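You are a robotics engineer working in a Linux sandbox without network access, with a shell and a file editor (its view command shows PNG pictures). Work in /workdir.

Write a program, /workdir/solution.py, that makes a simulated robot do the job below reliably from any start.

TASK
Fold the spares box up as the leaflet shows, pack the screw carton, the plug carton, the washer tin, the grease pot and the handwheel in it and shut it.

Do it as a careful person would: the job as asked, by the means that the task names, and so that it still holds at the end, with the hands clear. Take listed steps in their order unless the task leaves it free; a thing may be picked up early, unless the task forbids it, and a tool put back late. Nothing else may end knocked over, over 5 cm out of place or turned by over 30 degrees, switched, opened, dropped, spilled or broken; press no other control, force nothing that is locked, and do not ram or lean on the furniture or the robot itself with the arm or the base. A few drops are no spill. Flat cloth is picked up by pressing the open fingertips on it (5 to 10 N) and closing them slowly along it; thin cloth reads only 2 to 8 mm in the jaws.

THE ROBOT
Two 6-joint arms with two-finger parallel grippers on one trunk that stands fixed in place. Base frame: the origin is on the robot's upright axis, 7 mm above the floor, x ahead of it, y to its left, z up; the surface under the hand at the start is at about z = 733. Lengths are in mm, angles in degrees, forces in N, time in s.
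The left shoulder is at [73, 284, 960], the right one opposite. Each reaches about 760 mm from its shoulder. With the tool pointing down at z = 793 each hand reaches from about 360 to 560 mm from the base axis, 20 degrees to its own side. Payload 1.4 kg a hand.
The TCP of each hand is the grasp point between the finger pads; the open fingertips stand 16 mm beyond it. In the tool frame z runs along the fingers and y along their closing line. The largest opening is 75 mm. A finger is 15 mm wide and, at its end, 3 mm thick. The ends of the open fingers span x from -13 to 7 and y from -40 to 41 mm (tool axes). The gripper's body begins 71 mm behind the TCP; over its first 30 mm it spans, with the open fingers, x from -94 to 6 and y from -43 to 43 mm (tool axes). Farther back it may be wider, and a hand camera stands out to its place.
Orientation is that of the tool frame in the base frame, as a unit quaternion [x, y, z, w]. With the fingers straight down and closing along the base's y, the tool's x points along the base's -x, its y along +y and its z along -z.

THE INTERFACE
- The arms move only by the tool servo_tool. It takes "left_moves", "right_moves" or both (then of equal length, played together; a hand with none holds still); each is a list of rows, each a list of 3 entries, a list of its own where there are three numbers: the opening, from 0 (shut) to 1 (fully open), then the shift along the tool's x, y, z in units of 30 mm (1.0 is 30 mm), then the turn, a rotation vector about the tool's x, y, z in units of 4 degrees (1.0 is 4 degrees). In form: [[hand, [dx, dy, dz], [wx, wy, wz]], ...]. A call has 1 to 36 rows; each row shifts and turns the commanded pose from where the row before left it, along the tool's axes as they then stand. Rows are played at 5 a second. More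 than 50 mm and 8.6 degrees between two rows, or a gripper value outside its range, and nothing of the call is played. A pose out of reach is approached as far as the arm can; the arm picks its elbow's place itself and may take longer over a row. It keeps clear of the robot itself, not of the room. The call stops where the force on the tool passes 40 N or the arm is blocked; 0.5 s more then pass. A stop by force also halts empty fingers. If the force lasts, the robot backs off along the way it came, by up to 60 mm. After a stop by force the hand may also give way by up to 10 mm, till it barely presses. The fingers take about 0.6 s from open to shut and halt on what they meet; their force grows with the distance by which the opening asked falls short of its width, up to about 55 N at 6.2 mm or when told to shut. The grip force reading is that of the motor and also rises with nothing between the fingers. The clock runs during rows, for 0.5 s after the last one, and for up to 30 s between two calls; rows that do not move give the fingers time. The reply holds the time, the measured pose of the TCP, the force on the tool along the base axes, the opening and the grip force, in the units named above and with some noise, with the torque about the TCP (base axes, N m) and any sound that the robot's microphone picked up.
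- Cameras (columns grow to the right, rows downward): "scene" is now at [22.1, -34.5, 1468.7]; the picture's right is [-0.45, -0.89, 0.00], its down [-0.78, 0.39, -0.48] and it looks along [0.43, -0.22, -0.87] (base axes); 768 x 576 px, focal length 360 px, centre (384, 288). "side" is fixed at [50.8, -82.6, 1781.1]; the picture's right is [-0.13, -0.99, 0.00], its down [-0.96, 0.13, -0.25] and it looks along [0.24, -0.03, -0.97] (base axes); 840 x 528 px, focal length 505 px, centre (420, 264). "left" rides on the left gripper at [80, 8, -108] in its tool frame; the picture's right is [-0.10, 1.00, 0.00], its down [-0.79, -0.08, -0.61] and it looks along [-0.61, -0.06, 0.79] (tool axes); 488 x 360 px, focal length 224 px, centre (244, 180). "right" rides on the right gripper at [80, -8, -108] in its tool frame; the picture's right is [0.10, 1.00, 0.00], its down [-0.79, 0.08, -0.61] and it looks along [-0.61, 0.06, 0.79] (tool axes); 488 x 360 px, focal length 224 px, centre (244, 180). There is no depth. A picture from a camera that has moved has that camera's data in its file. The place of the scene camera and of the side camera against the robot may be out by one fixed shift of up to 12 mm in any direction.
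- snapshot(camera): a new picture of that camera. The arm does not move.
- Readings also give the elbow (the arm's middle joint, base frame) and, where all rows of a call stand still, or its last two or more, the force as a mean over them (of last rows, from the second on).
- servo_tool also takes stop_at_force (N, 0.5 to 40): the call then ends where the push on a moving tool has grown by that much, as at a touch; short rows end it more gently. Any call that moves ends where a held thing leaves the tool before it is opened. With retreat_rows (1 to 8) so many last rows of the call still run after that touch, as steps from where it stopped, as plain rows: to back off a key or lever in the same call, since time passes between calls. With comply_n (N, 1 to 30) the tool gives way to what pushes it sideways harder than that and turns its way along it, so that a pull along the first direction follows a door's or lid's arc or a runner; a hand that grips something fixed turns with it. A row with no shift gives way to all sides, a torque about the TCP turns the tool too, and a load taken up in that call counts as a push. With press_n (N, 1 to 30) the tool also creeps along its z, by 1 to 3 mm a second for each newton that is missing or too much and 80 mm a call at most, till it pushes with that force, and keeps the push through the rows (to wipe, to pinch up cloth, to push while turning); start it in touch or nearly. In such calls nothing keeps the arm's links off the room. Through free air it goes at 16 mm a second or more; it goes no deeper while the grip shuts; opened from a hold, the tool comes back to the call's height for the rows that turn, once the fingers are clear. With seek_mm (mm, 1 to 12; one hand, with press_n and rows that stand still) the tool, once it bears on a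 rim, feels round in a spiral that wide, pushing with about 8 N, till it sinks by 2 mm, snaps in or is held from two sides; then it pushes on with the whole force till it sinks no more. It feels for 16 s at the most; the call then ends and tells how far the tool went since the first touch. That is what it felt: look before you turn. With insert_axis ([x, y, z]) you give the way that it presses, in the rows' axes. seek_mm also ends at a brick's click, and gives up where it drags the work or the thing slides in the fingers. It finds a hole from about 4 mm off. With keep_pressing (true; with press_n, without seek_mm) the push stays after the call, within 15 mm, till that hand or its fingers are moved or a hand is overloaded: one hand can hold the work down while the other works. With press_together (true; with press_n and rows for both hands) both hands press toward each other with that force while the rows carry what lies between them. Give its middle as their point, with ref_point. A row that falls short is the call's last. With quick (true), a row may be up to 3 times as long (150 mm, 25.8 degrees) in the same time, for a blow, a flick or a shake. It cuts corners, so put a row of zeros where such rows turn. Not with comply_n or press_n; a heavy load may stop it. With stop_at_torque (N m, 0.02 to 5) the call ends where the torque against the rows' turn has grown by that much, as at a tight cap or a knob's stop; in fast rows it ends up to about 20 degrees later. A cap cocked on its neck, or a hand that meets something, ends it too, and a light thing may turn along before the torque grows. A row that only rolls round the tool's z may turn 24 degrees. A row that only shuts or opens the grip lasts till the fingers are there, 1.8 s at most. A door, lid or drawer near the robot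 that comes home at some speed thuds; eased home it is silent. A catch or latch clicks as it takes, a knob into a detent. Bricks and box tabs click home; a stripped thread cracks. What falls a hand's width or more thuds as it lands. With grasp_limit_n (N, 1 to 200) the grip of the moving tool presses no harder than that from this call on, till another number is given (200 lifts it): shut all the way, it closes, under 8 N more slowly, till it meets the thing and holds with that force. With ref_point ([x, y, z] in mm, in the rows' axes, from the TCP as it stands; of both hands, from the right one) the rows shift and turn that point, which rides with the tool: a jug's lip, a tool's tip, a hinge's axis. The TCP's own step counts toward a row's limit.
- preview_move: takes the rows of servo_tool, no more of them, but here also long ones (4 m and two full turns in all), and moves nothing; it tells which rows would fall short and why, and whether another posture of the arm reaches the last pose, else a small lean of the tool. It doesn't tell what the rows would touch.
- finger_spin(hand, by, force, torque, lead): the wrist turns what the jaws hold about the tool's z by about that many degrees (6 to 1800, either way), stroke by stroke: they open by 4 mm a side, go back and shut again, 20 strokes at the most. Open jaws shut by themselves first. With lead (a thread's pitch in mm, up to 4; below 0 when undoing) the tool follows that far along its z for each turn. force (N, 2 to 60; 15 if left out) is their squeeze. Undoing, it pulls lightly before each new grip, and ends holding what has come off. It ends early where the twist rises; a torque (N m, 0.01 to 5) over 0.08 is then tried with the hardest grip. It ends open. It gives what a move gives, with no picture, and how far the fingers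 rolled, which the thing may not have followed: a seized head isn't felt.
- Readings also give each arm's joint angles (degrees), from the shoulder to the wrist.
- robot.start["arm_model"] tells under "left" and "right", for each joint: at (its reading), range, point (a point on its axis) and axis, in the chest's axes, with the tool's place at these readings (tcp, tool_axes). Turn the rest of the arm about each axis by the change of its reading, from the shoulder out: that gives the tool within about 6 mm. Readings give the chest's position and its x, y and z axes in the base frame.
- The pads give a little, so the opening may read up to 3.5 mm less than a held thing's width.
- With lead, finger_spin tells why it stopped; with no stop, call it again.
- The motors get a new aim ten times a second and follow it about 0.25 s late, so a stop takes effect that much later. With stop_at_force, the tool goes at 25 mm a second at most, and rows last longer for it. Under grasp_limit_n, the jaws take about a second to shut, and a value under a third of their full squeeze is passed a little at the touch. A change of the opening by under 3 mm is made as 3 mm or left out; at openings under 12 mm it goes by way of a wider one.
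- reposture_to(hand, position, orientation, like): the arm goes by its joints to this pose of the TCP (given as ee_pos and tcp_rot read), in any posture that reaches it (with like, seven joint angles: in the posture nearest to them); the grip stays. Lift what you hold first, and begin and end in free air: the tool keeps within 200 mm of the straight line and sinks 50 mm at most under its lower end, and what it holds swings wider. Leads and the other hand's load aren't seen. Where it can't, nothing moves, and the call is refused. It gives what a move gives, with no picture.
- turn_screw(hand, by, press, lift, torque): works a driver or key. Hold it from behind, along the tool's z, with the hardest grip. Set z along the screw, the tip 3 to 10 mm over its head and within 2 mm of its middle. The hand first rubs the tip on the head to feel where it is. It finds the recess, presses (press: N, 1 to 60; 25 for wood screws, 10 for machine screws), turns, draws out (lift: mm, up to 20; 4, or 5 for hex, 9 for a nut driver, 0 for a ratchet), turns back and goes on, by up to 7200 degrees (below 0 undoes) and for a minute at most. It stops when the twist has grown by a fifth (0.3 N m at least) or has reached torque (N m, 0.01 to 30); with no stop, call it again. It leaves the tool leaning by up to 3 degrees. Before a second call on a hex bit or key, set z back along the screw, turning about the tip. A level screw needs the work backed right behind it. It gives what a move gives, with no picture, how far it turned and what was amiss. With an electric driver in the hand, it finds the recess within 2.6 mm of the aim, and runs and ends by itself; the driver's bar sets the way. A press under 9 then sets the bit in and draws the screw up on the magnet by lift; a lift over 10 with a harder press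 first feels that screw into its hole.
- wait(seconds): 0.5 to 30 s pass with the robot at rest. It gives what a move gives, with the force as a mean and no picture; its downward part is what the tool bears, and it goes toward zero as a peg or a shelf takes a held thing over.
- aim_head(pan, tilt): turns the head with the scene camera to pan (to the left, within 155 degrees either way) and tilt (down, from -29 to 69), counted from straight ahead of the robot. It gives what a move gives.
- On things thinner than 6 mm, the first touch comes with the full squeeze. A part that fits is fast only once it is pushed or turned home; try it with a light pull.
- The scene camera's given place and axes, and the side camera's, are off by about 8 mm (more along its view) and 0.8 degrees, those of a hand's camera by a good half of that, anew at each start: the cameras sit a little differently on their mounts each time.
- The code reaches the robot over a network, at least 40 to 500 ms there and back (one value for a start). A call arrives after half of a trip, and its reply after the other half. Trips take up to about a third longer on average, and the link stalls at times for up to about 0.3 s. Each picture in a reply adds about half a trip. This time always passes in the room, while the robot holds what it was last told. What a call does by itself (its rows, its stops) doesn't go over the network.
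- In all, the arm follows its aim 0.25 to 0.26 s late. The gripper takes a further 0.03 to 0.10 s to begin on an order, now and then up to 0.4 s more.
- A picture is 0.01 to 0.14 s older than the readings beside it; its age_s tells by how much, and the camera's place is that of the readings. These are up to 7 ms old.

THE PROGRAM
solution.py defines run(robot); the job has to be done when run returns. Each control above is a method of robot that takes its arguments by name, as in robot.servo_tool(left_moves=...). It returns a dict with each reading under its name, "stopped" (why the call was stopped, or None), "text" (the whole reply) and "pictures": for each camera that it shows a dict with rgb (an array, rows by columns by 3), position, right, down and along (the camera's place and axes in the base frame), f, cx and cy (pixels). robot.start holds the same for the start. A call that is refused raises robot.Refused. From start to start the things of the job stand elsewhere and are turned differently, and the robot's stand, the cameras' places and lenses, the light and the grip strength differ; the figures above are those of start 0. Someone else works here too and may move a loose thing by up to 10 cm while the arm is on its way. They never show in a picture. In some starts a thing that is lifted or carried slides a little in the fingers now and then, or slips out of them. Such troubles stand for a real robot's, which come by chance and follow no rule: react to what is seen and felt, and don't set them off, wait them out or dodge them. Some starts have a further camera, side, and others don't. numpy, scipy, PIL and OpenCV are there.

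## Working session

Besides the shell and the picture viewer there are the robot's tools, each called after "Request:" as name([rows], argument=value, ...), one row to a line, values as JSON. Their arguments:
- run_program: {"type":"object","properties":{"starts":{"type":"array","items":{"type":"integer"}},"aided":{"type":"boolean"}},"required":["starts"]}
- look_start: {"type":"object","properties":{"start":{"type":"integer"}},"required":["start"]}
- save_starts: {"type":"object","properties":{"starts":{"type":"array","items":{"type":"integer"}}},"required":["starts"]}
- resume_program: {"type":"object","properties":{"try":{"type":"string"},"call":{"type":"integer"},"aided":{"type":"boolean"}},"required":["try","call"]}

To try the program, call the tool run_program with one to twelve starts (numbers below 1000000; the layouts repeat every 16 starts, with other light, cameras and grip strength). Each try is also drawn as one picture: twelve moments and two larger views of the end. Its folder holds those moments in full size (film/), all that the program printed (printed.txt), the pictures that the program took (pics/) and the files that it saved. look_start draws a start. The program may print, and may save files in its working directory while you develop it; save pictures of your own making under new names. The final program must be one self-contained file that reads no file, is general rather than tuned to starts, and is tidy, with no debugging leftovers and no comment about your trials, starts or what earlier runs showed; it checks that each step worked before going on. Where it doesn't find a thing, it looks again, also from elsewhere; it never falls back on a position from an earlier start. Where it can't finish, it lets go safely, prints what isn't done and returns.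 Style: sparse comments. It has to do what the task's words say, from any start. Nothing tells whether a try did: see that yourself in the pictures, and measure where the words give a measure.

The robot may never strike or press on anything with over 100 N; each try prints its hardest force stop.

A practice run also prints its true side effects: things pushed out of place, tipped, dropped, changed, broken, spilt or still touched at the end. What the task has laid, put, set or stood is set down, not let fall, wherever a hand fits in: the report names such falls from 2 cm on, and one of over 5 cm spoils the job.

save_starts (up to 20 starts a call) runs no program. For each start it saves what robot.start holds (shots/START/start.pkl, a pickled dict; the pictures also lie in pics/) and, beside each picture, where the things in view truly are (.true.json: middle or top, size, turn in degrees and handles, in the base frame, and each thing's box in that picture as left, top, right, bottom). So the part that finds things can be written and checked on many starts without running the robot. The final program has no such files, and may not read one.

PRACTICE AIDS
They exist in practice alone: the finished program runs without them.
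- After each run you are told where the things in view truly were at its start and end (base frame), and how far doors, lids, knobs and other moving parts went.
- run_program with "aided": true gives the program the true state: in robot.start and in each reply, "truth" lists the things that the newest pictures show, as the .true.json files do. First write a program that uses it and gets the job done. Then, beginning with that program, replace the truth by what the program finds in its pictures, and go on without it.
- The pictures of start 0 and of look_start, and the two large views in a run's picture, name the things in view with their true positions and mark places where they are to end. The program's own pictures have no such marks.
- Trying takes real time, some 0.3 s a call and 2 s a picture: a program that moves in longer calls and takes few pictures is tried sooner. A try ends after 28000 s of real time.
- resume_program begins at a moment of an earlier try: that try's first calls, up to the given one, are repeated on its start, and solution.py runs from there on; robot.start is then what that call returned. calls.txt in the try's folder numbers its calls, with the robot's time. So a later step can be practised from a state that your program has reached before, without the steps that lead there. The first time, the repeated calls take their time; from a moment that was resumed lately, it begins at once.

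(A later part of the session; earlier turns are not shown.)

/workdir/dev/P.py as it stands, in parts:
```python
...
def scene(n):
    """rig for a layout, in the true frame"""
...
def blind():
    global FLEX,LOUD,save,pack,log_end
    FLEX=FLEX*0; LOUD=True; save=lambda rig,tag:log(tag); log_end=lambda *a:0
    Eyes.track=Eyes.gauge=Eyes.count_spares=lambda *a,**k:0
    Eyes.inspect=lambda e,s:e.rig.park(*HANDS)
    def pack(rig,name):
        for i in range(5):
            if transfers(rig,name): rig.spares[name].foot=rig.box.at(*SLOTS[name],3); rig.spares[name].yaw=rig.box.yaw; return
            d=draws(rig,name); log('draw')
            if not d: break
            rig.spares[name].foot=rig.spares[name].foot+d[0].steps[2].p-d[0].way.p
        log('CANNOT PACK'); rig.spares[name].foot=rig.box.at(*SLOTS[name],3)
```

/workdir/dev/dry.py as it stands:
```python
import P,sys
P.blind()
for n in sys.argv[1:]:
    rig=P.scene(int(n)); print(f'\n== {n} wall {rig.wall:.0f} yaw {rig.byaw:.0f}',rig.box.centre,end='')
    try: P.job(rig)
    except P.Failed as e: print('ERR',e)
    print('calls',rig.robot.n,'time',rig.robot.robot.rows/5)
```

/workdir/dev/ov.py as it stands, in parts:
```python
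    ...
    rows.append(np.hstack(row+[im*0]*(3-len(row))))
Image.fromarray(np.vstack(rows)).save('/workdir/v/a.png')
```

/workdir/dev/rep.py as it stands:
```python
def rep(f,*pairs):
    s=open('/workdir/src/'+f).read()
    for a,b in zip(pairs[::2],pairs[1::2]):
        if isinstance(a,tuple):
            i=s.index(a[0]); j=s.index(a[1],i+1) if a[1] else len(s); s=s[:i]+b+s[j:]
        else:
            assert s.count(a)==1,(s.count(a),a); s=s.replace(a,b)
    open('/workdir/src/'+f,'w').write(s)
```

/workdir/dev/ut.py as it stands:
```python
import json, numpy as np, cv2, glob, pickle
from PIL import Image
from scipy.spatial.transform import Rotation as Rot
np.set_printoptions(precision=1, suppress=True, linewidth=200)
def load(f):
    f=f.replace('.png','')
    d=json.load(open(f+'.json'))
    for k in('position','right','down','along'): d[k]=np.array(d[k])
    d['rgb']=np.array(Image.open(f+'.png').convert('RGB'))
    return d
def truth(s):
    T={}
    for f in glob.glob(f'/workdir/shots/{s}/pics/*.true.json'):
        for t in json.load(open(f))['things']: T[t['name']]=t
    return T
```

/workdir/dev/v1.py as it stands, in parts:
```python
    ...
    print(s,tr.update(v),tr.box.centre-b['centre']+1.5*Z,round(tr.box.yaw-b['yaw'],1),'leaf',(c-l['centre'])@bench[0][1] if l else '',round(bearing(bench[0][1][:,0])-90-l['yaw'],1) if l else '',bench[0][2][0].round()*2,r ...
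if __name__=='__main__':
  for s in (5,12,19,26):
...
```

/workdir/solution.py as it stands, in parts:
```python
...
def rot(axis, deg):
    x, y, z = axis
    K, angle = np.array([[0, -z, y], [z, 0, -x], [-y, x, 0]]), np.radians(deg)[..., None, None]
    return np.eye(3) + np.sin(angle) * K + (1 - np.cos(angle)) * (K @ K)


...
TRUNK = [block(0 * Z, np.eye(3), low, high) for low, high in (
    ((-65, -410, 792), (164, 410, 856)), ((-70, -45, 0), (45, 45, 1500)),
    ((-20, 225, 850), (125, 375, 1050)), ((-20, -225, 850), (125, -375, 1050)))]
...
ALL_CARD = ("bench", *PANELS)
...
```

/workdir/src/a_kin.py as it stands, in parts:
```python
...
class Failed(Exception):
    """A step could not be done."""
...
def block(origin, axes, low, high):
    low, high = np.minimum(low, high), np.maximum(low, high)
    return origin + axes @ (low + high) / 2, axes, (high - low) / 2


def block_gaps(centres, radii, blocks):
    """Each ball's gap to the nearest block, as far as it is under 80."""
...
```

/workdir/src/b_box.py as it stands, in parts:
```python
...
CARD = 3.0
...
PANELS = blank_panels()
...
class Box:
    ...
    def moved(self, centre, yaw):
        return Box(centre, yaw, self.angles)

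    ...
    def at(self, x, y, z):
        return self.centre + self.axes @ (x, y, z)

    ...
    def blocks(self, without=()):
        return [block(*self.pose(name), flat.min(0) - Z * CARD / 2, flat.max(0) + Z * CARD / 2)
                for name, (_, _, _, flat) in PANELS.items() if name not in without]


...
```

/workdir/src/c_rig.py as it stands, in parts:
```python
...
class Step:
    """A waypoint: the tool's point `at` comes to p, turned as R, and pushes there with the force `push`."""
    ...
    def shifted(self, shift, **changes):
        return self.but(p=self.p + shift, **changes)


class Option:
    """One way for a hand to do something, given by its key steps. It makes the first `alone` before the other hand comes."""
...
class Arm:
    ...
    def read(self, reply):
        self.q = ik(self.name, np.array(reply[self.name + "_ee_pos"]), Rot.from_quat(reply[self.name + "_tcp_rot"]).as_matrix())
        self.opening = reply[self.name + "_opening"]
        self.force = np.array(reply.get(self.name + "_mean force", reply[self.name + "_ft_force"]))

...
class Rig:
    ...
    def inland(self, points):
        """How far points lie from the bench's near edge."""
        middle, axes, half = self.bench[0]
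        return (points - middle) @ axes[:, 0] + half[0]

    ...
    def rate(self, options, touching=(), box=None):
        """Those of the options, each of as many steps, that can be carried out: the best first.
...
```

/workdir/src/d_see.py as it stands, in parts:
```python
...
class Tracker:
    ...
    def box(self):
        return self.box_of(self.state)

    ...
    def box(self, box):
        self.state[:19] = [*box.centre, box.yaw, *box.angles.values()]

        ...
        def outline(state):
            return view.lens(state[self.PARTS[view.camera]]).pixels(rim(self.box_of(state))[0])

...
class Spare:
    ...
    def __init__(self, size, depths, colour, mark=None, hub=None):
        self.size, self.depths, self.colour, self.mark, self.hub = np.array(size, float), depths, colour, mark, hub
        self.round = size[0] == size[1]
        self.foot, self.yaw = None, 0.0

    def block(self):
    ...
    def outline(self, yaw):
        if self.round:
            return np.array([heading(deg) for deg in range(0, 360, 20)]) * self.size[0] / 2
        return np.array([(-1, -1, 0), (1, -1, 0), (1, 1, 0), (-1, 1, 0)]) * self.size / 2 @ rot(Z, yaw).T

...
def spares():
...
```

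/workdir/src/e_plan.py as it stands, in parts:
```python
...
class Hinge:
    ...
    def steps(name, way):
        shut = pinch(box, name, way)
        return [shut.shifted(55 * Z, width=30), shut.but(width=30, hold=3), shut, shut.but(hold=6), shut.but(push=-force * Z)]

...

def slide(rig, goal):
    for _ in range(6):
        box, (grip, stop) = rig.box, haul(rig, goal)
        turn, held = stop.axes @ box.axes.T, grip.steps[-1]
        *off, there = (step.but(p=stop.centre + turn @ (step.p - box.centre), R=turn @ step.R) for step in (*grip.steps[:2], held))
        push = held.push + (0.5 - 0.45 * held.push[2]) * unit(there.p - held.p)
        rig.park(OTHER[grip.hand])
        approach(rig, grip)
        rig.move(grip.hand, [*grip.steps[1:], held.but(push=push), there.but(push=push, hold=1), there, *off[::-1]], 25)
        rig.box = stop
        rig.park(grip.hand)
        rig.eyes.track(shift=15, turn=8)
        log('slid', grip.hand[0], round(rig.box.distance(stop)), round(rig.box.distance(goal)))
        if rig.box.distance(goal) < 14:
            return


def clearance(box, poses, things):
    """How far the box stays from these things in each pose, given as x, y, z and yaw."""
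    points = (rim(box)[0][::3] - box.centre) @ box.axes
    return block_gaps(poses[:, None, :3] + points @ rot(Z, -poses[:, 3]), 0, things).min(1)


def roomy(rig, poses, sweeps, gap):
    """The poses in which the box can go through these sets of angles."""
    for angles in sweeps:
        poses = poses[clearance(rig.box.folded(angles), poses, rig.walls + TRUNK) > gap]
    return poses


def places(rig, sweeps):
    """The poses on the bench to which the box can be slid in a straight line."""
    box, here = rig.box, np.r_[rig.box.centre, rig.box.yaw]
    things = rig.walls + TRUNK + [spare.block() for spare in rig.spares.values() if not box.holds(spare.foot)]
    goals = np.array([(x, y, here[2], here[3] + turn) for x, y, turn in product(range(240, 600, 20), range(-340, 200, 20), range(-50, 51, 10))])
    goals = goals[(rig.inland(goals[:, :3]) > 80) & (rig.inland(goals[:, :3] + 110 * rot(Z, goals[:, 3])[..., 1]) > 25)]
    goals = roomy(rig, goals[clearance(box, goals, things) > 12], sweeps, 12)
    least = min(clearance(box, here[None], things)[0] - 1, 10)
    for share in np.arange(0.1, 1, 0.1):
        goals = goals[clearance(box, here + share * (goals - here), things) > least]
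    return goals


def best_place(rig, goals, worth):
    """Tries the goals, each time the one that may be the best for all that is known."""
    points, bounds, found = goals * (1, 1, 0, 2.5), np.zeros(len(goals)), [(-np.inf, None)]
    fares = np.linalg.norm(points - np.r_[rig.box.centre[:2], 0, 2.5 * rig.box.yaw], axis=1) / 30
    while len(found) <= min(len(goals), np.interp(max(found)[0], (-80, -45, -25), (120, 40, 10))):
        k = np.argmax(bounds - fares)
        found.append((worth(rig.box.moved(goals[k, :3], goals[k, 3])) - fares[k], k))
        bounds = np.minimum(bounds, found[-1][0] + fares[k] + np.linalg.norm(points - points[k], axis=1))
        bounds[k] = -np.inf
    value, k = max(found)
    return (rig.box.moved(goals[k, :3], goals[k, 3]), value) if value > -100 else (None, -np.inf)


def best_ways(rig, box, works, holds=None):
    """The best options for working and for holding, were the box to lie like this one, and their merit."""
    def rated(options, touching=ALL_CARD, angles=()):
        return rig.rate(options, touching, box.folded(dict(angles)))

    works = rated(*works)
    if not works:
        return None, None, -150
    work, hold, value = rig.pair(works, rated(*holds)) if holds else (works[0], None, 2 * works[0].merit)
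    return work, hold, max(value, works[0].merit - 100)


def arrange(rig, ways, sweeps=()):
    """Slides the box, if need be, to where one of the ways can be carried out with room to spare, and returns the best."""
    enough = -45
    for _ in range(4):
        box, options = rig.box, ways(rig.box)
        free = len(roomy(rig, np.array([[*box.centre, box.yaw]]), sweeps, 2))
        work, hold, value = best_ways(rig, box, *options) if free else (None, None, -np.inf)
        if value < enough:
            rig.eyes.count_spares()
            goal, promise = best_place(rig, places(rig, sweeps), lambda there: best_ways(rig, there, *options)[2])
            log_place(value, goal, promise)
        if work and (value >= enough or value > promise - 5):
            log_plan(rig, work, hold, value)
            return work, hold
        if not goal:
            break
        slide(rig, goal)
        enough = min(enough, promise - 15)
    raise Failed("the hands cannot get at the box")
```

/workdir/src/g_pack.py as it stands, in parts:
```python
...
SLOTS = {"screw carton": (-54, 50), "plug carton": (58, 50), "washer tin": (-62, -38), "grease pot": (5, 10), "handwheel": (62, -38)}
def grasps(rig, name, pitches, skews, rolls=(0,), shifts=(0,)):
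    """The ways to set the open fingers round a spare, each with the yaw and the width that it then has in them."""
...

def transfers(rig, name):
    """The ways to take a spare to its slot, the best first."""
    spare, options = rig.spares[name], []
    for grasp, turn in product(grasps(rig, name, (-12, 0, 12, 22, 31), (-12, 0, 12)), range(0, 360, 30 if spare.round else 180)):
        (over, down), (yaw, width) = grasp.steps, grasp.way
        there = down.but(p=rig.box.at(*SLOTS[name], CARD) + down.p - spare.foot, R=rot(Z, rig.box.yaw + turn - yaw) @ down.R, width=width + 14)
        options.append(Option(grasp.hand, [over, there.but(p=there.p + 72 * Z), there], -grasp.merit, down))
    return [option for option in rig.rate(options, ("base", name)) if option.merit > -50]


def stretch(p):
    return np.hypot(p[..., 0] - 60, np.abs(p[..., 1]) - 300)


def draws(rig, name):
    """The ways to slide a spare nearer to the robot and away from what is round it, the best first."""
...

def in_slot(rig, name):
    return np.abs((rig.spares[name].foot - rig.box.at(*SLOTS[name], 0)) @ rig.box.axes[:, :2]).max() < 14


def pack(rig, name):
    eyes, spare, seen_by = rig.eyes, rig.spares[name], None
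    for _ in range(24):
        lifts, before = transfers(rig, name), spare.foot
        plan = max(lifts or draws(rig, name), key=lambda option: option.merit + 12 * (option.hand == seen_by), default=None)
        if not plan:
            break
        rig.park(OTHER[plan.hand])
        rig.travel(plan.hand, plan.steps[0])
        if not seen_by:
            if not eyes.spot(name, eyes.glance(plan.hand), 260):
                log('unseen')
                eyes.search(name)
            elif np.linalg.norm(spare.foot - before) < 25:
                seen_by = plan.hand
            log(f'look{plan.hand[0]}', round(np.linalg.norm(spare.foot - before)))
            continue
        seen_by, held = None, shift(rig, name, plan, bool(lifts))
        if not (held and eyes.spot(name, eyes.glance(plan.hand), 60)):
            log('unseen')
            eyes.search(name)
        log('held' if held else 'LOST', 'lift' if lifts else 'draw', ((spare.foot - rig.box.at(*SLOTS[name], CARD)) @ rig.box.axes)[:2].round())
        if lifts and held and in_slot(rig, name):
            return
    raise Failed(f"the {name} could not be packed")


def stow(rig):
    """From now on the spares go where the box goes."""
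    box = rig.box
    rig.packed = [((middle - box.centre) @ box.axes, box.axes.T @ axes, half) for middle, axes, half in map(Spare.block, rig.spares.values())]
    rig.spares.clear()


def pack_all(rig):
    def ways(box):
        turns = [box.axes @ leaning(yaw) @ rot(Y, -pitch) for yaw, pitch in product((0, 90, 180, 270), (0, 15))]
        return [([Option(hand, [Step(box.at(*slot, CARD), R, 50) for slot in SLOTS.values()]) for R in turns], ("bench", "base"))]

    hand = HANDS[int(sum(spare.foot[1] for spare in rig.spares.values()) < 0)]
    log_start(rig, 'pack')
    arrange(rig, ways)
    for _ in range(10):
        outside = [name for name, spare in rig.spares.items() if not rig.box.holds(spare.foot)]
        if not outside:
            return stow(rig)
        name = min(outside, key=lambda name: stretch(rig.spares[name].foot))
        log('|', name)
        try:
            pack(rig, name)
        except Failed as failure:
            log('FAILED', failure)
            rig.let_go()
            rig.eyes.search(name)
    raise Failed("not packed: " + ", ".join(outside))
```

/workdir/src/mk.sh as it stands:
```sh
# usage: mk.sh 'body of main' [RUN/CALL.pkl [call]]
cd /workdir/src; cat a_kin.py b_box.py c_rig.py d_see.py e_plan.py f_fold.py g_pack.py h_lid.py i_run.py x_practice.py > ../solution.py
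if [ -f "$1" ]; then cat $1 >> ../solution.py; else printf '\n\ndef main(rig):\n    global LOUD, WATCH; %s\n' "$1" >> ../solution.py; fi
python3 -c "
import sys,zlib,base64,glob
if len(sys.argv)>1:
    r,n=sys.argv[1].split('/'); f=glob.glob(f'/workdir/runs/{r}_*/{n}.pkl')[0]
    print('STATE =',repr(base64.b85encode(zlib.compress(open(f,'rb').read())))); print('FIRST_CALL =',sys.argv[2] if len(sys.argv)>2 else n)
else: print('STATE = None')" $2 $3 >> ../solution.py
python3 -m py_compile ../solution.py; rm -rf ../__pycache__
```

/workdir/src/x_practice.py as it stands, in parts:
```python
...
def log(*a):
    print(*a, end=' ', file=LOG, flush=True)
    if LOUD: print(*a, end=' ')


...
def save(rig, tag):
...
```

```bash
cd /workdir/dev; python3 - <<'E'
from rep import rep
rep('g_pack.py',"[Step(box.at(*slot, CARD), R, 50) for slot in SLOTS.values()]) for R in turns], (\"bench\", \"base\"))]","[Step(box.at(*slot, 40), R, 0) for slot in SLOTS.values()]) for R in turns], ALL_CARD)]")
E
cat > dall.sh <<'E'
cd /workdir/dev; export OMP_NUM_THREADS=1 OPENBLAS_NUM_THREADS=1
echo "$@" | tr ' ' '\n' | xargs -P2 -I{} sh -c 'python3 dry.py {} > /tmp/dry{}.txt 2>&1'
for n in "$@"; do sed -E 's/peak[0-9]+,-?[0-9]N //g; s/\([-0-9, ]+\) //g; s/slid . 0 0 //g; s/slid . 0 /hop/g; s/75.0 //g; s/#[0-9]+ //; s/^[0-9]+s //; s/place [-0-9inf]+->[-0-9]+ />/; s/plan(-[0-9]+) (.) +[-0-9,]* /\1\2 /g; s/FAILED the hands cannot get at the box//; s/(screw|plug|washer|grease) //g; s/\[.*\]//' /tmp/dry$n.txt | tr '\n' ' ' | cut -c1-520; echo; done
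E
time sh dall.sh 0 1 2 3 5 6 7 8 9 10 11 12 13 14 15
```

```text
 == 0 wall 686 yaw -2  rs >340,80,46 -17l  ls -26r  lfe -18r  rfe -39l  lbe >420,160,6 -18l  rbe -18l  wt -16r  iw -22r -10l -5l -22r 74.9 74.9 74.9 74.9  p >340,40,-14 -1r | carton draw draw draw draw draw CANNOT PACK | pot | carton draw draw draw draw draw CANNOT PACK | tin | handwheel  lf >440,-20,6 -34l  rlw -41l  llw -38l  bw -5l  l >420,20,26 -51l  l -36l near  END end calls 386 time 824.8 

 == 1 wall 656 yaw 40  rs >300,140,50 -24l  ls >360,160,40 -30r  lfe -18r  rfe -33l  lbe place -150->-inf None   lbe place -150->-inf None   lbe place -150->-inf None   lbe place -150->-inf None  ERR the left back ear could not be folded: the hands cannot get at the box calls 131 time 245.8 

 == 2 wall 709 yaw 6  rs -22l  ls -24r  lfe -18r  rfe >360,180,-11 -23r  lbe -18l  rbe >320,160,-1 -18l  wt >420,180,9 -15r  iw -20r -16l -5l -20r  p >340,60,-11 -1r | pot | carton draw draw draw draw draw CANNOT PACK | carton draw draw draw draw draw CANNOT PACK | tin | handwheel  lf >320,-100,-21 -34l  rlw -42r  llw -28l  bw -5l  l >340,-160,9 -45l  l -7r near  END end calls 394 time 844.4 

 == 3 wall 684 yaw 40  rs -31l  ls >340,140,77 -32r  lfe -19r  rfe >360,160,47 -27l  lbe >400,180,47 -54r  rbe >320,160,37 -26l  wt -25r  iw -28r -5l -5l -28r  p >340,80,57 -3r | carton draw draw draw draw draw CANNOT PACK | carton draw draw draw draw draw CANNOT PACK | pot | handwheel | tin draw  lf >520,-140,27 -30l  rlw -26l  llw -36l  bw -9l  l >500,-80,17 -42l  l >400,20,-3 -5l near  END end calls 402 time 874.2 

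 == 5 wall 722 yaw 44  rs -11l  ls -27r  lfe >360,180,60 -18r  rfe -23l  lbe >400,180,70 -47l  rbe -33l  wt >320,160,20 -16r  iw -18r -5l -15l -18r  p >380,60,50 -53r | handwheel | pot | carton draw draw draw draw draw CANNOT PACK | tin | carton draw draw draw draw draw CANNOT PACK  lf >580,-40,40 -28l  rlw -24l  llw -33r  bw -13l  l >560,40,30 -39l  l >420,60,10 -6l near  END end calls 398 time 871.2 

 == 6 wall 615 yaw 46  rs -21l  ls >380,60,61 -21r  lfe -18r  rfe >360,60,51 -27l  lbe >400,80,61 -41l  rbe -28l  wt >340,180,41 -20r  iw -21r -39l -5l -21r  p >360,40,61 -0r | carton draw draw draw draw draw CANNOT PACK | carton draw draw draw draw draw CANNOT PACK | tin | pot | handwheel draw  lf >540,-180,31 -32l  rlw -31l  llw -28r  bw -33l  l >460,-140,11 -44l  l -10r near  END end calls 398 time 868.8 

 == 7 wall 663 yaw 47  rs >320,140,42 -17l  ls >340,180,52 -25r  lfe -18r  rfe -25l  lbe >380,180,62 -56l  rbe -32l  wt >320,140,32 -20r  iw -26r -5l -6l -26r 74.9 74.9 74.9 74.9  p >380,20,52 -1r | carton draw draw draw draw draw CANNOT PACK | carton draw draw draw draw draw CANNOT PACK | handwheel | tin | pot draw  lf >580,-80,42 -30l  rlw -27l  llw -27r  bw -14l  l >440,0,22 -45l  l >380,140,22 -2l near  END end calls 402 time 885.6 

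 == 8 wall 625 yaw 50  rs >260,180,59 -43l  ls place -inf->-inf None   ls place -inf->-inf None   ls place -inf->-inf None   ls place -inf->-inf None  ERR the left side could not be folded: the hands cannot get at the box calls 44 time 82.8 

 == 9 wall 590 yaw 46  rs >280,80,56 -23l  ls place -inf->-inf None   ls place -inf->-inf None   ls place -inf->-inf None   ls place -inf->-inf None  ERR the left side could not be folded: the hands cannot get at the box calls 44 time 82.4 

 == 10 wall 584 yaw 46  rs >300,40,45 -21l  ls place -150->-inf None   ls place -150->-inf None   ls place -150->-inf None   ls place -150->-inf None  ERR the left side could not be folded: the hands cannot get at the box calls 44 time 86.6 

 == 11 wall 580 yaw 44  rs -31l  ls >380,20,58 -20r  lfe -19r  rfe >360,40,48 -30l  lbe >400,40,58 -41l  rbe -28l  wt >340,100,48 -25r  iw -27r -13l -5l -27r  p >360,-40,28 -0r | handwheel | pot | tin | carton draw draw draw draw draw CANNOT PACK | carton draw draw draw draw draw CANNOT PACK  lf >560,-220,38 -29l  rlw -29l  llw -21r  bw >460,-180,28 -9l  l >420,-140,8 -47l  l -6r near  END end calls 400 time 857.8 

 == 12 wall 600 yaw 40  rs -27l  ls >380,60,54 -18r  lfe -18r  rfe >340,60,34 -27l  lbe >400,40,54 -42l  rbe -26l  wt -29r  iw -22r -11l -5l -22r  p >380,-100,34 -1r | carton draw draw draw draw draw CANNOT PACK | tin | pot | handwheel draw | carton draw draw draw draw draw CANNOT PACK  lf >560,-240,34 -29l  rlw -30l  llw -22r  bw >480,-160,24 -8l  l >440,-100,14 -48l  l -7r near  END end calls 394 time 841.4 

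 == 13 wall 584 yaw 51  rs >280,60,55 -18l  ls place -150->-inf None   ls place -150->-inf None   ls place -150->-inf None   ls place -150->-inf None  ERR the left side could not be folded: the hands cannot get at the box calls 44 time 85.0 

 == 14 wall 652 yaw 40  rs -21l  ls >340,100,70 -22r  lfe -20r  rfe >340,80,50 -24l  lbe >400,80,50 -45l  rbe -26l  wt -39r  iw -24r -5l -5l -24r  p >360,-40,20 -0r | pot | carton draw draw draw draw draw CANNOT PACK | tin | carton draw draw draw draw draw CANNOT PACK | handwheel draw  lf >540,-180,30 -28l  rlw -29l  llw -30r  bw -20l  l >440,-140,10 -44l  l -9r near  END end calls 394 time 842.4 

 == 15 wall 615 yaw 48  rs -23l  ls >340,120,69 -23r  lfe -20r  rfe >320,100,69 -36l  lbe place -150->-inf None   lbe place -150->-inf None   lbe place -150->-inf None   lbe place -150->-inf None  ERR the left back ear could not be folded: the hands cannot get at the box calls 131 time 248.4 

real	6m18.331s
user	9m56.056s
sys	0m11.036s
```

```bash
cd /workdir/dev; cat > draw.py <<'E'
from P import *
def draw(rig,tag='',S=0.42,extra=()):
    im=np.full((400,480,3),255,np.uint8)
    px=lambda p:np.int32(np.c_[220-S*p[...,1],385-S*p[...,0]])
    def blk(b,c,t=-1):
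        m,A,h=b; pts=np.array([m+A@(h*s) for s in product((1,-1),repeat=3)]); cv2.drawContours(im,[cv2.convexHull(px(pts))],0,c,t)
    blk(rig.bench[0],(190,230,190))
    for b in rig.walls: blk(b,(170,170,170))
    for k in PANELS: cv2.polylines(im,[px(rig.box.outline(k))],True,(160,90,20))
    for b in extra:
        for k in PANELS: cv2.polylines(im,[px(b.outline(k))],True,(250,0,200))
    for s in rig.spares.values(): blk(s.block(),(0,0,200))
    for b in TRUNK: blk(b,(0,0,0),1)
    cv2.putText(im,str(tag),(5,20),0,0.6,(255,0,0)); return im
def sheet(ims,n=3):
    from PIL import Image
    ims+=[ims[0]*0]*(-len(ims)%n); Image.fromarray(np.vstack([np.hstack(ims[i:i+n]) for i in range(0,len(ims),n)])).save('/workdir/v/a.png')
if __name__=='__main__': sheet([draw(scene(int(n)),n) for n in sys.argv[1:]])
E
python3 draw.py 1 4 8 9 10 13 15 12 0
```

```text
(no output)
```

View /workdir/v/a.png

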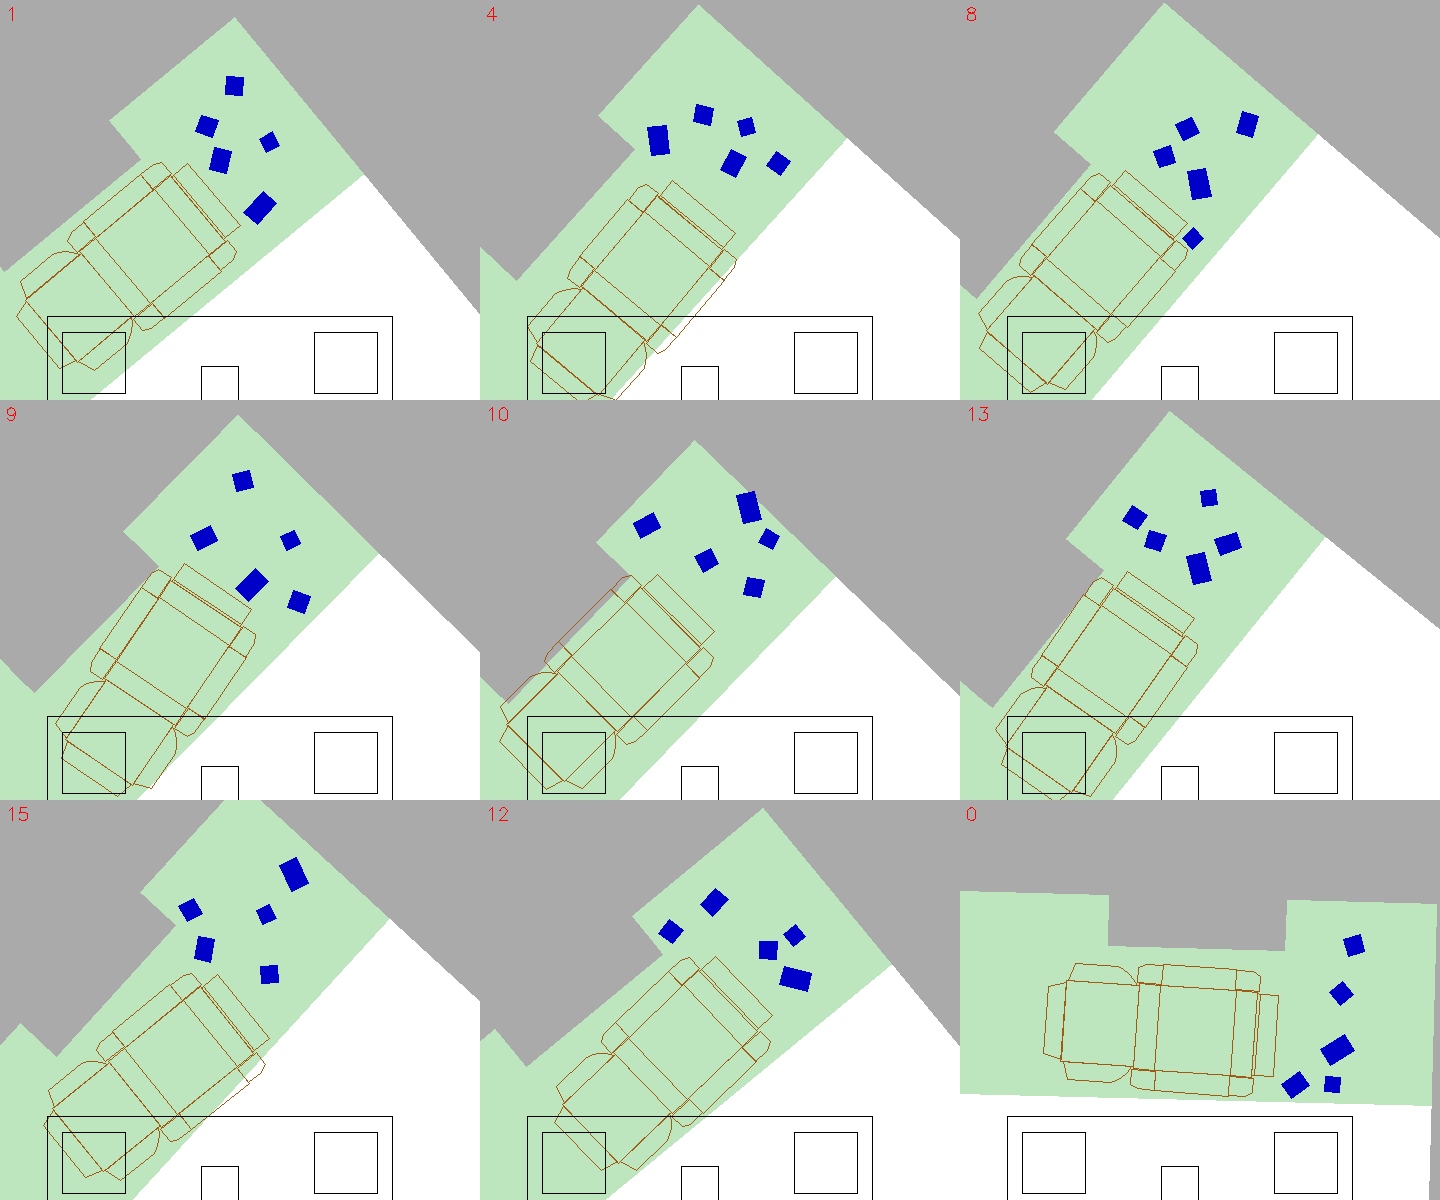

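```bash
cd /workdir/dev; python3 - <<'E'
from rep import rep
rep('e_plan.py',('def places(','def best_ways'),'''def places(rig, sweeps):
    """The poses on the bench to which the box can be slid in a straight line, and how many spares are in the way."""
    box, here = rig.box, np.r_[rig.box.centre, rig.box.yaw]
    goals = np.array([(x, y, here[2], here[3] + turn) for x, y, turn in product(range(240, 600, 20), range(-340, 220, 20), range(-50, 51, 10))])
    goals = goals[(rig.inland(goals[:, :3]) > 80) & (rig.inland(goals[:, :3] + 110 * rot(Z, goals[:, 3])[..., 1]) > 25)]
    goals = roomy(rig, goals, [{}, *sweeps], 12)
    least, shares = min(clearance(box, here[None], rig.walls + TRUNK)[0] - 1, 10), np.linspace(0.1, 1, 10)
    for share in shares:
        goals = goals[clearance(box, here + share * (goals - here), rig.walls + TRUNK) > least]
    blocked = np.zeros(len(goals))
    for spare in rig.spares.values():
        blocked += leeway(box, here + shares[:, None, None] * (goals - here), spare.foot).min(0) < spare.radius + 8
    return goals, blocked


def leeway(box, poses, points):
    """How far points of the bench are from the box in these poses."""
    local = np.einsum("...i,...ij", points - poses[..., :3], rot(Z, poses[..., 3]))
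    return block_gaps(local, 0, box.moved(0 * Z, 0).blocks())


def best_place(rig, goals, blocked, worth):
    """Tries the goals, each time the one that may be the best for all that is known."""
    points, bounds, found = goals * (1, 1, 0, 2.5), np.zeros(len(goals)), [(-np.inf, 0)]
    fares = np.linalg.norm(points - np.r_[rig.box.centre[:2], 0, 2.5 * rig.box.yaw], axis=1) / 30 + 8 * blocked
    while len(found) <= min(len(goals), np.interp(max(found)[0], (-90, -45, -25), (150, 40, 10))):
        k = np.argmax(bounds - fares)
        found.append((worth(rig.box.moved(goals[k, :3], goals[k, 3])) - fares[k], k))
        bounds = np.minimum(bounds, found[-1][0] + fares[k] + 1.5 * np.linalg.norm(points - points[k], axis=1))
        bounds[k] = -np.inf
    value, k = max(found)
    return (rig.box.moved(goals[k, :3], goals[k, 3]), value) if len(goals) and value + fares[k] > -100 else (None, -np.inf)


''','best_place(rig, places(rig, sweeps)','best_place(rig, *places(rig, sweeps)','''        slide(rig, goal)
        enough''','''        clear_way(rig, goal)
        slide(rig, goal)
        enough''')
rep('d_see.py','''        self.round = size[0] == size[1]
''','''        self.round = size[0] == size[1]
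        self.radius = np.linalg.norm(self.outline(0)[0])
''')
rep('g_pack.py',('SLOTS =','\n'),'SLOTS = {"screw carton": (-44, -28), "plug carton": (46, -28), "washer tin": (-56, 42), "grease pot": (3, 50), "handwheel": (62, 44)}',
('def transfers','def stretch'),'''def transfers(rig, name, goals):
    """The ways to lift a spare to one of these places, the best first."""
    spare, options = rig.spares[name], []
    for grasp, goal, turn in product(grasps(rig, name, (-12, 0, 12, 22, 31), (-12, 0, 12))[:60], goals, range(90, 450, 30 if spare.round else 180)):
        (over, down), (yaw, width) = grasp.steps, grasp.way
        there = down.shifted(goal - spare.foot, R=rot(Z, rig.box.yaw + turn - yaw) @ down.R, width=width + 14)
        options.append(Option(grasp.hand, [over, there.shifted(72 * Z), there], -grasp.merit, down))
    return [option for option in rig.rate(options, ("bench", "base", name)) if option.merit > -60]


''',('def in_slot','    eyes, spare, seen_by'),'''def deliver(rig, name, goals):
    """Gets a spare to one of these places, sliding it nearer first if it can't be lifted from where it is."""
''','transfers(rig, name), spare.foot','transfers(rig, name, goals), spare.foot',("        log('held' if held",'def stow'),'''        log('held' if held else 'LOST', 'lift' if lifts else 'draw', np.linalg.norm(goals - spare.foot, axis=1).min().round())
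        if np.linalg.norm(goals - spare.foot, axis=1).min() < 16:
            return
    raise Failed(f"the {name} could not be moved")


def clear_way(rig, goal):
    """Sets the spares aside that would be in the way of the box."""
    poses = np.linspace([*rig.box.centre, rig.box.yaw], [*goal.centre, goal.yaw], 11)[1:]
    spots = np.array([(x, y, goal.centre[2]) for x, y in product(range(250, 650, 15), range(-520, 150, 15))])
    spots = spots[(rig.inland(spots) > 50) & (stretch(spots) < 570)]
    for name, spare in rig.spares.items():
        if leeway(rig.box, poses, spare.foot).min() < spare.radius + 8:
            others = [other.block() for other in rig.spares.values() if other is not spare]
            gaps = [leeway(rig.box, poses[:, None], spots).min(0) - spare.radius, block_gaps(spots, spare.radius, others), block_gaps(spots, 70, rig.walls)]
            log('aside', name)
            deliver(rig, name, spots[np.argsort(np.abs(stretch(spots) - 400) / 20 - np.min(gaps, 0))[:30:3]])


''','''        name = min(outside''','''        name = min(outside''','            pack(rig, name)','            deliver(rig, name, [rig.box.at(*SLOTS[name], CARD)])')
s=open('P.py').read()
s=s.replace("save,pack,","save,deliver,")
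s=s[:s.index("    def pack(")]+'''    def deliver(rig,name,goals):
        sp=rig.spares[name]
        for i in range(5):
            t=transfers(rig,name,goals)
            if t: sp.foot=sp.foot+t[0].steps[2].p-t[0].way.p; sp.yaw=rig.box.yaw+90; log(round(float(t[0].merit))); return
            d=draws(rig,name); log('draw')
            if not d: break
            sp.foot=sp.foot+d[0].steps[2].p-d[0].way.p
        log('CANNOT PACK'); sp.foot=goals[0]
'''
open('P.py','w').write(s)
E
time sh dall.sh 1 4 8 9 10 13 15 0
```

```text
 == 1 wall 656 yaw 40  rs >300,120,40 -23l  ls >320,140,70 aside carton -16 -27r  lfe -20r  rfe >340,140,40 aside carton -23 -23l  lbe >400,-80,10 aside carton -22 aside carton -20 -30l  rbe -27l  wt >360,80,40 aside carton draw draw draw draw draw CANNOT PACK -21r  iw -19r -5l -5l -19r 74.9 74.9 74.9 74.9  p >380,-20,40 -0r | carton -30 | pot -25 | carton -44 | tin draw -49 | handwheel draw -13  lf >540,-60,50 -32l  rlw -22l  llw -33r  bw -9l  l >420,0,20 -46l  l >360,80,20 -3l near  END end calls 406 time 893.4 

 == 4 wall 612 yaw 48  rs -27l  ls >400,60,70 aside carton -48 aside carton -19 -23r  lfe -18r  rfe >340,80,60 -22l  lbe >480,40,90 aside tin draw -18 -33r  rbe -27l  wt >360,120,50 -26r  iw -27r -5l -5l -27r  p >360,20,50 -1r | carton -35 | handwheel -12 | tin -32 | carton -31 | pot -21  lf >560,-40,60 -35l  rlw -21l  llw -32r  bw -12l  l >500,-80,20 -49l  l >480,-100,50 -5r near  END end calls 402 time 861.8 

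 == 8 wall 625 yaw 50  rs >300,80,59 aside carton -16 aside pot -24 -16l  ls >400,120,79 aside tin -22 aside pot -15 -35r  lfe -33r  rfe >360,100,49 aside pot -15 -27l  lbe >380,140,69 -46l  rbe -35l  wt >360,60,39 aside pot -15 -19r  iw -19r -5l -5l -19r 75.2 75.2 75.2 75.2  p -8r | carton draw -25 | pot -18 | tin -45 | carton -41 | handwheel draw -13  lf >560,-20,49 -33l  rlw >560,-20,89 -14l  llw >580,-40,49 -27r  bw -17l  l >480,-80,19 -47l  l >460,-80,59 -6r near  END end calls 410 time 914.8 

 == 9 wall 590 yaw 46  rs >300,20,46 aside carton -16 -20l  ls >360,80,56 aside carton draw -24 -24r  lfe -18r  rfe >360,80,46 -27l  lbe >460,20,96 aside carton -17 -31r  rbe -32l  wt >320,120,46 -27r  iw -31r -5l -5l -31r  p >380,40,56 -0r | tin -25 | carton -28 | carton -25 | pot -19 | handwheel draw -13  lf >560,-140,56 -30l  rlw -19l  llw >580,-60,56 -26r  bw -38l  l >460,-100,16 -53l  l -12r near  END end calls 406 time 890.8 

 == 10 wall 584 yaw 46  rs >300,20,45 -21l  ls >340,100,65 aside tin -18 -24r  lfe -20r  rfe >340,80,45 -28l  lbe >440,40,55 aside tin -18 aside handwheel -8 -39r  rbe -44l  wt >360,100,55 -25r  iw -26r -15l -5l -26r 74.9 74.9 74.9 74.9  p >420,20,55 -1r | handwheel -12 | tin -27 | pot draw -21 | carton draw -52 | carton draw -54  lf >560,-80,55 -33l  rlw -32l  llw -26r  bw -17l  l >440,-100,15 -52l  l -11r near  END end calls 402 time 875.6 

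 == 13 wall 584 yaw 51  rs >320,40,55 aside carton -18 -15l  ls >340,120,65 -26r  lfe -20r  rfe >320,0,25 -23r  lbe >440,-120,25 aside carton draw draw draw draw draw CANNOT PACK aside carton -21 -31l  rbe -25l  wt >360,-40,35 aside carton -48 -15r  iw -18r -5r -5l -18r  p -1l | carton -42 | carton -41 | handwheel -14 | tin -52 | pot draw -20  lf >520,-180,35 -30l  rlw -25l  llw >580,-80,55 -25r  bw -35l  l >420,-80,15 -52l  l -11r near  END end calls 403 time 910.2 

 == 15 wall 615 yaw 48  rs -23l  ls >340,160,59 -29r  lfe -18r  rfe >340,60,59 aside carton draw -16 -23l  lbe >460,20,59 aside tin -16 -35r  rbe -28l  wt >380,80,49 -25r  iw -22r -5l -5l -22r 74.9 74.9 74.9 74.9  p >380,-20,49 -1r | tin -25 | carton -24 | pot -29 | handwheel draw -14 | carton draw -35  lf >540,-100,49 -30l  rlw -20l  llw >580,-20,49 -33r  bw -12l  l >440,-20,19 -50l  l >380,60,19 -5l near  END end calls 406 time 911.6 

 == 0 wall 686 yaw -2  rs >340,-40,36 -20l  ls -29r  lfe -18r  rfe >300,40,16 -22r  lbe >380,80,-4 -18l  rbe -18l  wt -16r  iw -18r -5l -5r -18r 74.9 74.9 74.9 74.9  p >380,-20,-4 -0r | carton -40 | pot -26 | carton -25 | tin -33 | handwheel -14  lf -37l  rlw -42l  llw -36l  bw -5l  l >400,60,26 -46l  l -8l near  END end calls 392 time 828.4 

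real	5m38.792s
user	10m37.579s
sys	0m6.824s
```

```bash
cd /workdir/dev; python3 - <<'E'
from rep import rep
rep('e_plan.py',"/ 30 + 8 * blocked","/ 30 + 24 * blocked ** 0.7")
rep('g_pack.py',"range(90, 450, 30 if spare.round else 180)","range(90, 450, 30 if spare.round or len(goals) > 1 else 180)")
E
sh ../src/mk.sh 'job(rig)'
```

```text
(no output)
```

Request:
run_program(starts=[12,5,0], aided=true)

```text
start 12: the program ran to its end; ended at 760 s after 423 calls; force stops 0; side effects: none; picture: runs/091_start12/film.png
truly, at the start (base frame, mm): spares box middle [340.0, 34.0, 742.0], turned 44.0 degrees; screw carton middle [490.0, -228.0, 752.0], turned -105.0 degrees; spares box inside top [339.0, 35.0, 744.0], turned 44.0 degrees; plug carton middle [673.0, -34.0, 752.0], turned -43.0 degrees; washer tin middle [559.0, -162.0, 751.0], turned 178.0 degrees; grease pot middle [594.0, -225.0, 753.0], turned -139.0 degrees; handwheel middle [603.0, 69.0, 753.0], turned 52.0 degrees; spares box back wall middle [259.0, 117.0, 742.0], turned to -0.0 degrees (shut 90.0, open 0.0); spares box left front ear middle [332.0, -138.0, 742.0], turned to -0.0 degrees (shut 90.0, open 0.0); spares box right side middle [430.0, 122.0, 742.0], turned to 0.0 degrees (shut 90.0, open 0.0); spares box right back ear middle [349.0, 205.0, 742.0], turned to 0.0 degrees (shut 90.0, open 0.0); leaflet middle [459.0, 287.0, 888.0], turned -51.0 degrees; spares box left side middle [250.0, -54.0, 742.0], turned to 0.0 degrees (shut 90.0, open 0.0); spares box left back ear middle [169.0, 29.0, 742.0], turned to 0.0 degrees (shut 90.0, open 0.0); spares box front wall middle [421.0, -49.0, 742.0], turned to -0.0 degrees (shut 90.0, open 0.0); spares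 box lid middle [181.0, 196.0, 742.0], turned to 0.0 degrees (shut 90.0, open 0.0)
truly, at the end (base frame, mm): spares box middle [341.0, 35.0, 743.0], turned 48.0 degrees; screw carton middle [490.0, -228.0, 752.0], turned -105.0 degrees; spares box inside top [339.0, 36.0, 744.0], turned 48.0 degrees; plug carton middle [673.0, -34.0, 752.0], turned -43.0 degrees; washer tin middle [559.0, -162.0, 751.0], turned 178.0 degrees; grease pot middle [594.0, -225.0, 753.0], turned -139.0 degrees; handwheel middle [603.0, 69.0, 753.0], turned 52.0 degrees; spares box right lid wing middle [247.0, 276.0, 742.0], turned to 0.0 degrees (shut 90.0, open 0.0); leaflet middle [460.0, 290.0, 888.0], turned -50.0 degrees; spares box right back ear middle [328.0, 194.0, 766.0], turned to -12.1 degrees (shut 90.0, open 0.0); spares box lid middle [172.0, 187.0, 742.0], turned to -0.0 degrees (shut 90.0, open 0.0); spares box lid flap middle [92.0, 258.0, 742.0], turned to -0.0 degrees (shut 90.0, open 0.0); spares box back wall middle [254.0, 113.0, 742.0], turned to 0.3 degrees (shut 90.0, open 0.0); spares box right side middle [410.0, 113.0, 767.0], turned to 84.2 degrees (shut 90.0, open 0.0); spares box left front ear middle [358.0, -79.0, 769.0], turned to 87.7 degrees (shut 90.0, open 0.0); spares box left side middle [272.0, -41.0, 767.0], turned to 86.6 degrees (shut 90.0, open 0.0)
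truly, parts that move: spares box back wall turns from 90 (shut) to 0 (open) degrees: -0 at the start, -0 to 1.3 on the way, 0.3 at the end; spares box left front ear turns from 90 (shut) to 0 (open) degrees: -0 at the start, -31.4 to 160.1 on the way, 87.7 at the end; spares box right side turns from 90 (shut) to 0 (open) degrees: 0 at the start, 0 to 147 on the way, 84.2 at the end; spares box right back ear turns from 90 (shut) to 0 (open) degrees: 0 at the start, -28.3 to 0 on the way, -12.1 at the end; spares box left side turns from 90 (shut) to 0 (open) degrees: 0 at the start, 0 to 147.8 on the way, 86.6 at the end; spares box left back ear turns from 90 (shut) to 0 (open) degrees: 0 at the start, -31.4 to 0.1 on the way, -14.1 at the end; spares box front wall turns from 90 (shut) to 0 (open) degrees: -0 at the start, -6.1 to -0 on the way, -1.1 at the end; spares box lid turns from 90 (shut) to 0 (open) degrees: 0 at the start, 0 to 0 on the way, -0 at the end
ERR TypeError("can't multiply sequence by non-int of type 'numpy.bool'") ['job:1981', 'fold:1626', 'turn_in:1517', '__enter__:141', 'working:1263', 'arrange:1381', 'slide:1290', 'haul:1278']

start 5: the program ran to its end; ended at 835 s after 484 calls; force stops 0; side effects: none; picture: runs/091_start5/film.png
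truly, at the start (base frame, mm): spares box middle [350.0, 201.0, 748.0], turned 80.0 degrees; screw carton middle [690.0, -38.0, 758.0], turned 133.0 degrees; spares box inside top [348.0, 201.0, 750.0], turned 80.0 degrees; plug carton middle [627.0, -152.0, 758.0], turned -113.0 degrees; washer tin middle [636.0, 151.0, 757.0], turned 66.0 degrees; grease pot middle [564.0, -89.0, 759.0], turned 107.0 degrees; handwheel middle [475.0, -53.0, 759.0], turned 88.0 degrees; spares box back wall middle [236.0, 221.0, 748.0], turned to -0.0 degrees (shut 90.0, open 0.0); spares box right side middle [372.0, 325.0, 748.0], turned to 0.0 degrees (shut 90.0, open 0.0); leaflet middle [520.0, 396.0, 894.0], turned -45.0 degrees; spares box right back ear middle [258.0, 345.0, 748.0], turned to 0.0 degrees (shut 90.0, open 0.0); spares box front wall middle [465.0, 180.0, 748.0], turned to -0.0 degrees (shut 90.0, open 0.0); spares box left side middle [328.0, 77.0, 748.0], turned to 0.0 degrees (shut 90.0, open 0.0); spares box wall top middle [492.0, 176.0, 748.0], turned to -0.0 degrees (shut 90.0, open 0.0); spares box left back ear middle [214.0, 97.0, 748.0], turned to 0.0 degrees (shut 90.0, open 0.0); spares box right front ear middle [488.0, 304.0, 748.0], turned to -0.0 degrees (shut 90.0, open 0.0)
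truly, at the end (base frame, mm): spares box middle [344.0, 168.0, 748.0], turned 75.0 degrees; screw carton middle [690.0, -38.0, 758.0], turned 133.0 degrees; spares box inside top [342.0, 168.0, 750.0], turned 75.0 degrees; plug carton middle [627.0, -152.0, 758.0], turned -113.0 degrees; washer tin middle [636.0, 151.0, 757.0], turned 66.0 degrees; grease pot middle [564.0, -89.0, 759.0], turned 107.0 degrees; handwheel middle [475.0, -53.0, 759.0], turned 88.0 degrees; spares box right back ear middle [265.0, 308.0, 773.0], turned to -31.2 degrees (shut 90.0, open 0.0); spares box right side middle [369.0, 266.0, 773.0], turned to 90.5 degrees (shut 90.0, open 0.0); spares box right lid wing middle [150.0, 338.0, 749.0], turned to 0.1 degrees (shut 90.0, open 0.0); spares box back wall middle [231.0, 197.0, 748.0], turned to -0.0 degrees (shut 90.0, open 0.0); spares box lid middle [124.0, 225.0, 748.0], turned to 0.0 degrees (shut 90.0, open 0.0); leaflet middle [520.0, 396.0, 894.0], turned -45.0 degrees; spares box right front ear middle [452.0, 214.0, 773.0], turned to 79.8 degrees (shut 90.0, open 0.0); spares box left back ear middle [205.0, 92.0, 773.0], turned to -11.6 degrees (shut 90.0, open 0.0); spares box left side middle [318.0, 68.0, 773.0], turned to 86.5 degrees (shut 90.0, open 0.0)
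truly, parts that move: spares box back wall turns from 90 (shut) to 0 (open) degrees: -0 at the start, -0 to 0.7 on the way, -0 at the end; spares box right side turns from 90 (shut) to 0 (open) degrees: 0 at the start, 0 to 152.5 on the way, 90.5 at the end; spares box right back ear turns from 90 (shut) to 0 (open) degrees: 0 at the start, -48.2 to 0 on the way, -31.2 at the end; spares box front wall turns from 90 (shut) to 0 (open) degrees: -0 at the start, -0.7 to 0.1 on the way, 0 at the end; spares box left side turns from 90 (shut) to 0 (open) degrees: 0 at the start, 0 to 146.9 on the way, 86.5 at the end; spares box wall top turns from 90 (shut) to 0 (open) degrees: -0 at the start, -0.2 to 0.4 on the way, -0.1 at the end; spares box left back ear turns from 90 (shut) to 0 (open) degrees: 0 at the start, -27.9 to 0 on the way, -11.6 at the end; spares box right front ear turns from 90 (shut) to 0 (open) degrees: -0 at the start, -48.3 to 155.8 on the way, 79.8 at the end
ERR TypeError("can't multiply sequence by non-int of type 'numpy.bool'") ['job:1981', 'fold:1626', 'turn_in:1517', '__enter__:141', 'working:1263', 'arrange:1381', 'slide:1290', 'haul:1278']

start 0: the program ran to its end; ended at 338 s after 168 calls; force stops 0; side effects: none; picture: runs/091_start0/film.png
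truly, at the start (base frame, mm): spares box middle [368.0, -37.0, 734.0], turned -4.0 degrees; screw carton middle [322.0, -375.0, 744.0], turned 122.0 degrees; spares box inside top [368.0, -36.0, 736.0], turned -4.0 degrees; plug carton middle [238.0, -275.0, 744.0], turned -54.0 degrees; washer tin middle [456.0, -385.0, 743.0], turned 40.0 degrees; grease pot middle [239.0, -363.0, 745.0], turned 86.0 degrees; handwheel middle [570.0, -415.0, 745.0], turned -75.0 degrees; spares box left side middle [242.0, -28.0, 734.0], turned to 0.0 degrees (shut 90.0, open 0.0); spares box left back ear middle [251.0, 88.0, 734.0], turned to 0.0 degrees (shut 90.0, open 0.0); spares box left front ear middle [233.0, -145.0, 734.0], turned to -0.0 degrees (shut 90.0, open 0.0); spares box back wall middle [377.0, 79.0, 734.0], turned to -0.0 degrees (shut 90.0, open 0.0); spares box front wall middle [359.0, -153.0, 734.0], turned to -0.0 degrees (shut 90.0, open 0.0); spares box inner wall middle [355.0, -208.0, 734.0], turned to 0.0 degrees (shut 90.0, open 0.0); spares box wall top middle [357.0, -181.0, 734.0], turned to -0.0 degrees (shut 90.0, open 0.0); spares box left lid wing middle [269.0, 201.0, 734.0], turned to 0.0 degrees (shut 90.0, open 0.0); spares box right side middle [494.0, -47.0, 734.0], turned to 0.0 degrees (shut 90.0, open 0.0)
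truly, at the end (base frame, mm): spares box middle [374.0, -44.0, 734.0], turned -15.0 degrees; screw carton middle [322.0, -375.0, 744.0], turned 122.0 degrees; spares box inside top [375.0, -42.0, 736.0], turned -15.0 degrees; plug carton middle [238.0, -275.0, 744.0], turned -54.0 degrees; washer tin middle [456.0, -385.0, 743.0], turned 40.0 degrees; grease pot middle [239.0, -363.0, 745.0], turned 86.0 degrees; handwheel middle [570.0, -415.0, 745.0], turned -75.0 degrees; spares box inner wall middle [330.0, -209.0, 734.0], turned to 0.0 degrees (shut 90.0, open 0.0); spares box left lid wing middle [322.0, 209.0, 734.0], turned to 0.0 degrees (shut 90.0, open 0.0); spares box wall top middle [337.0, -183.0, 734.0], turned to 0.0 degrees (shut 90.0, open 0.0); spares box front wall middle [344.0, -156.0, 734.0], turned to 0.1 degrees (shut 90.0, open 0.0); spares box left front ear middle [222.0, -124.0, 734.0], turned to 0.0 degrees (shut 90.0, open 0.0); spares box lid flap middle [461.0, 279.0, 734.0], turned to 0.0 degrees (shut 90.0, open 0.0); spares box left back ear middle [283.0, 101.0, 734.0], turned to 0.1 degrees (shut 90.0, open 0.0); spares box lid middle [434.0, 176.0, 734.0], turned to 0.0 degrees (shut 90.0, open 0.0); spares box right front ear middle [465.0, -190.0, 735.0], turned to 0.2 degrees (shut 90.0, open 0.0)
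truly, parts that move: spares box left side turns from 90 (shut) to 0 (open) degrees: 0 at the start, 0 to 0.1 on the way, 0.1 at the end; spares box left back ear turns from 90 (shut) to 0 (open) degrees: 0 at the start, 0 to 0.1 on the way, 0.1 at the end; spares box left front ear turns from 90 (shut) to 0 (open) degrees: -0 at the start, -0 to -0 on the way, 0 at the end; spares box back wall turns from 90 (shut) to 0 (open) degrees: -0 at the start, -0 to -0 on the way, -0 at the end; spares box front wall turns from 90 (shut) to 0 (open) degrees: -0 at the start, -0 to 0.2 on the way, 0.1 at the end; spares box inner wall turns from 90 (shut) to 0 (open) degrees: 0 at the start, 0 to 0 on the way, 0 at the end; spares box wall top turns from 90 (shut) to 0 (open) degrees: -0 at the start, -0 to -0 on the way, 0 at the end; spares box left lid wing turns from 90 (shut) to 0 (open) degrees: 0 at the start, 0 to 0 on the way, 0 at the end
ERR Failed('the right side could not be folded: the finger slipped off the card') ['job:1981', 'fold:1635']
```

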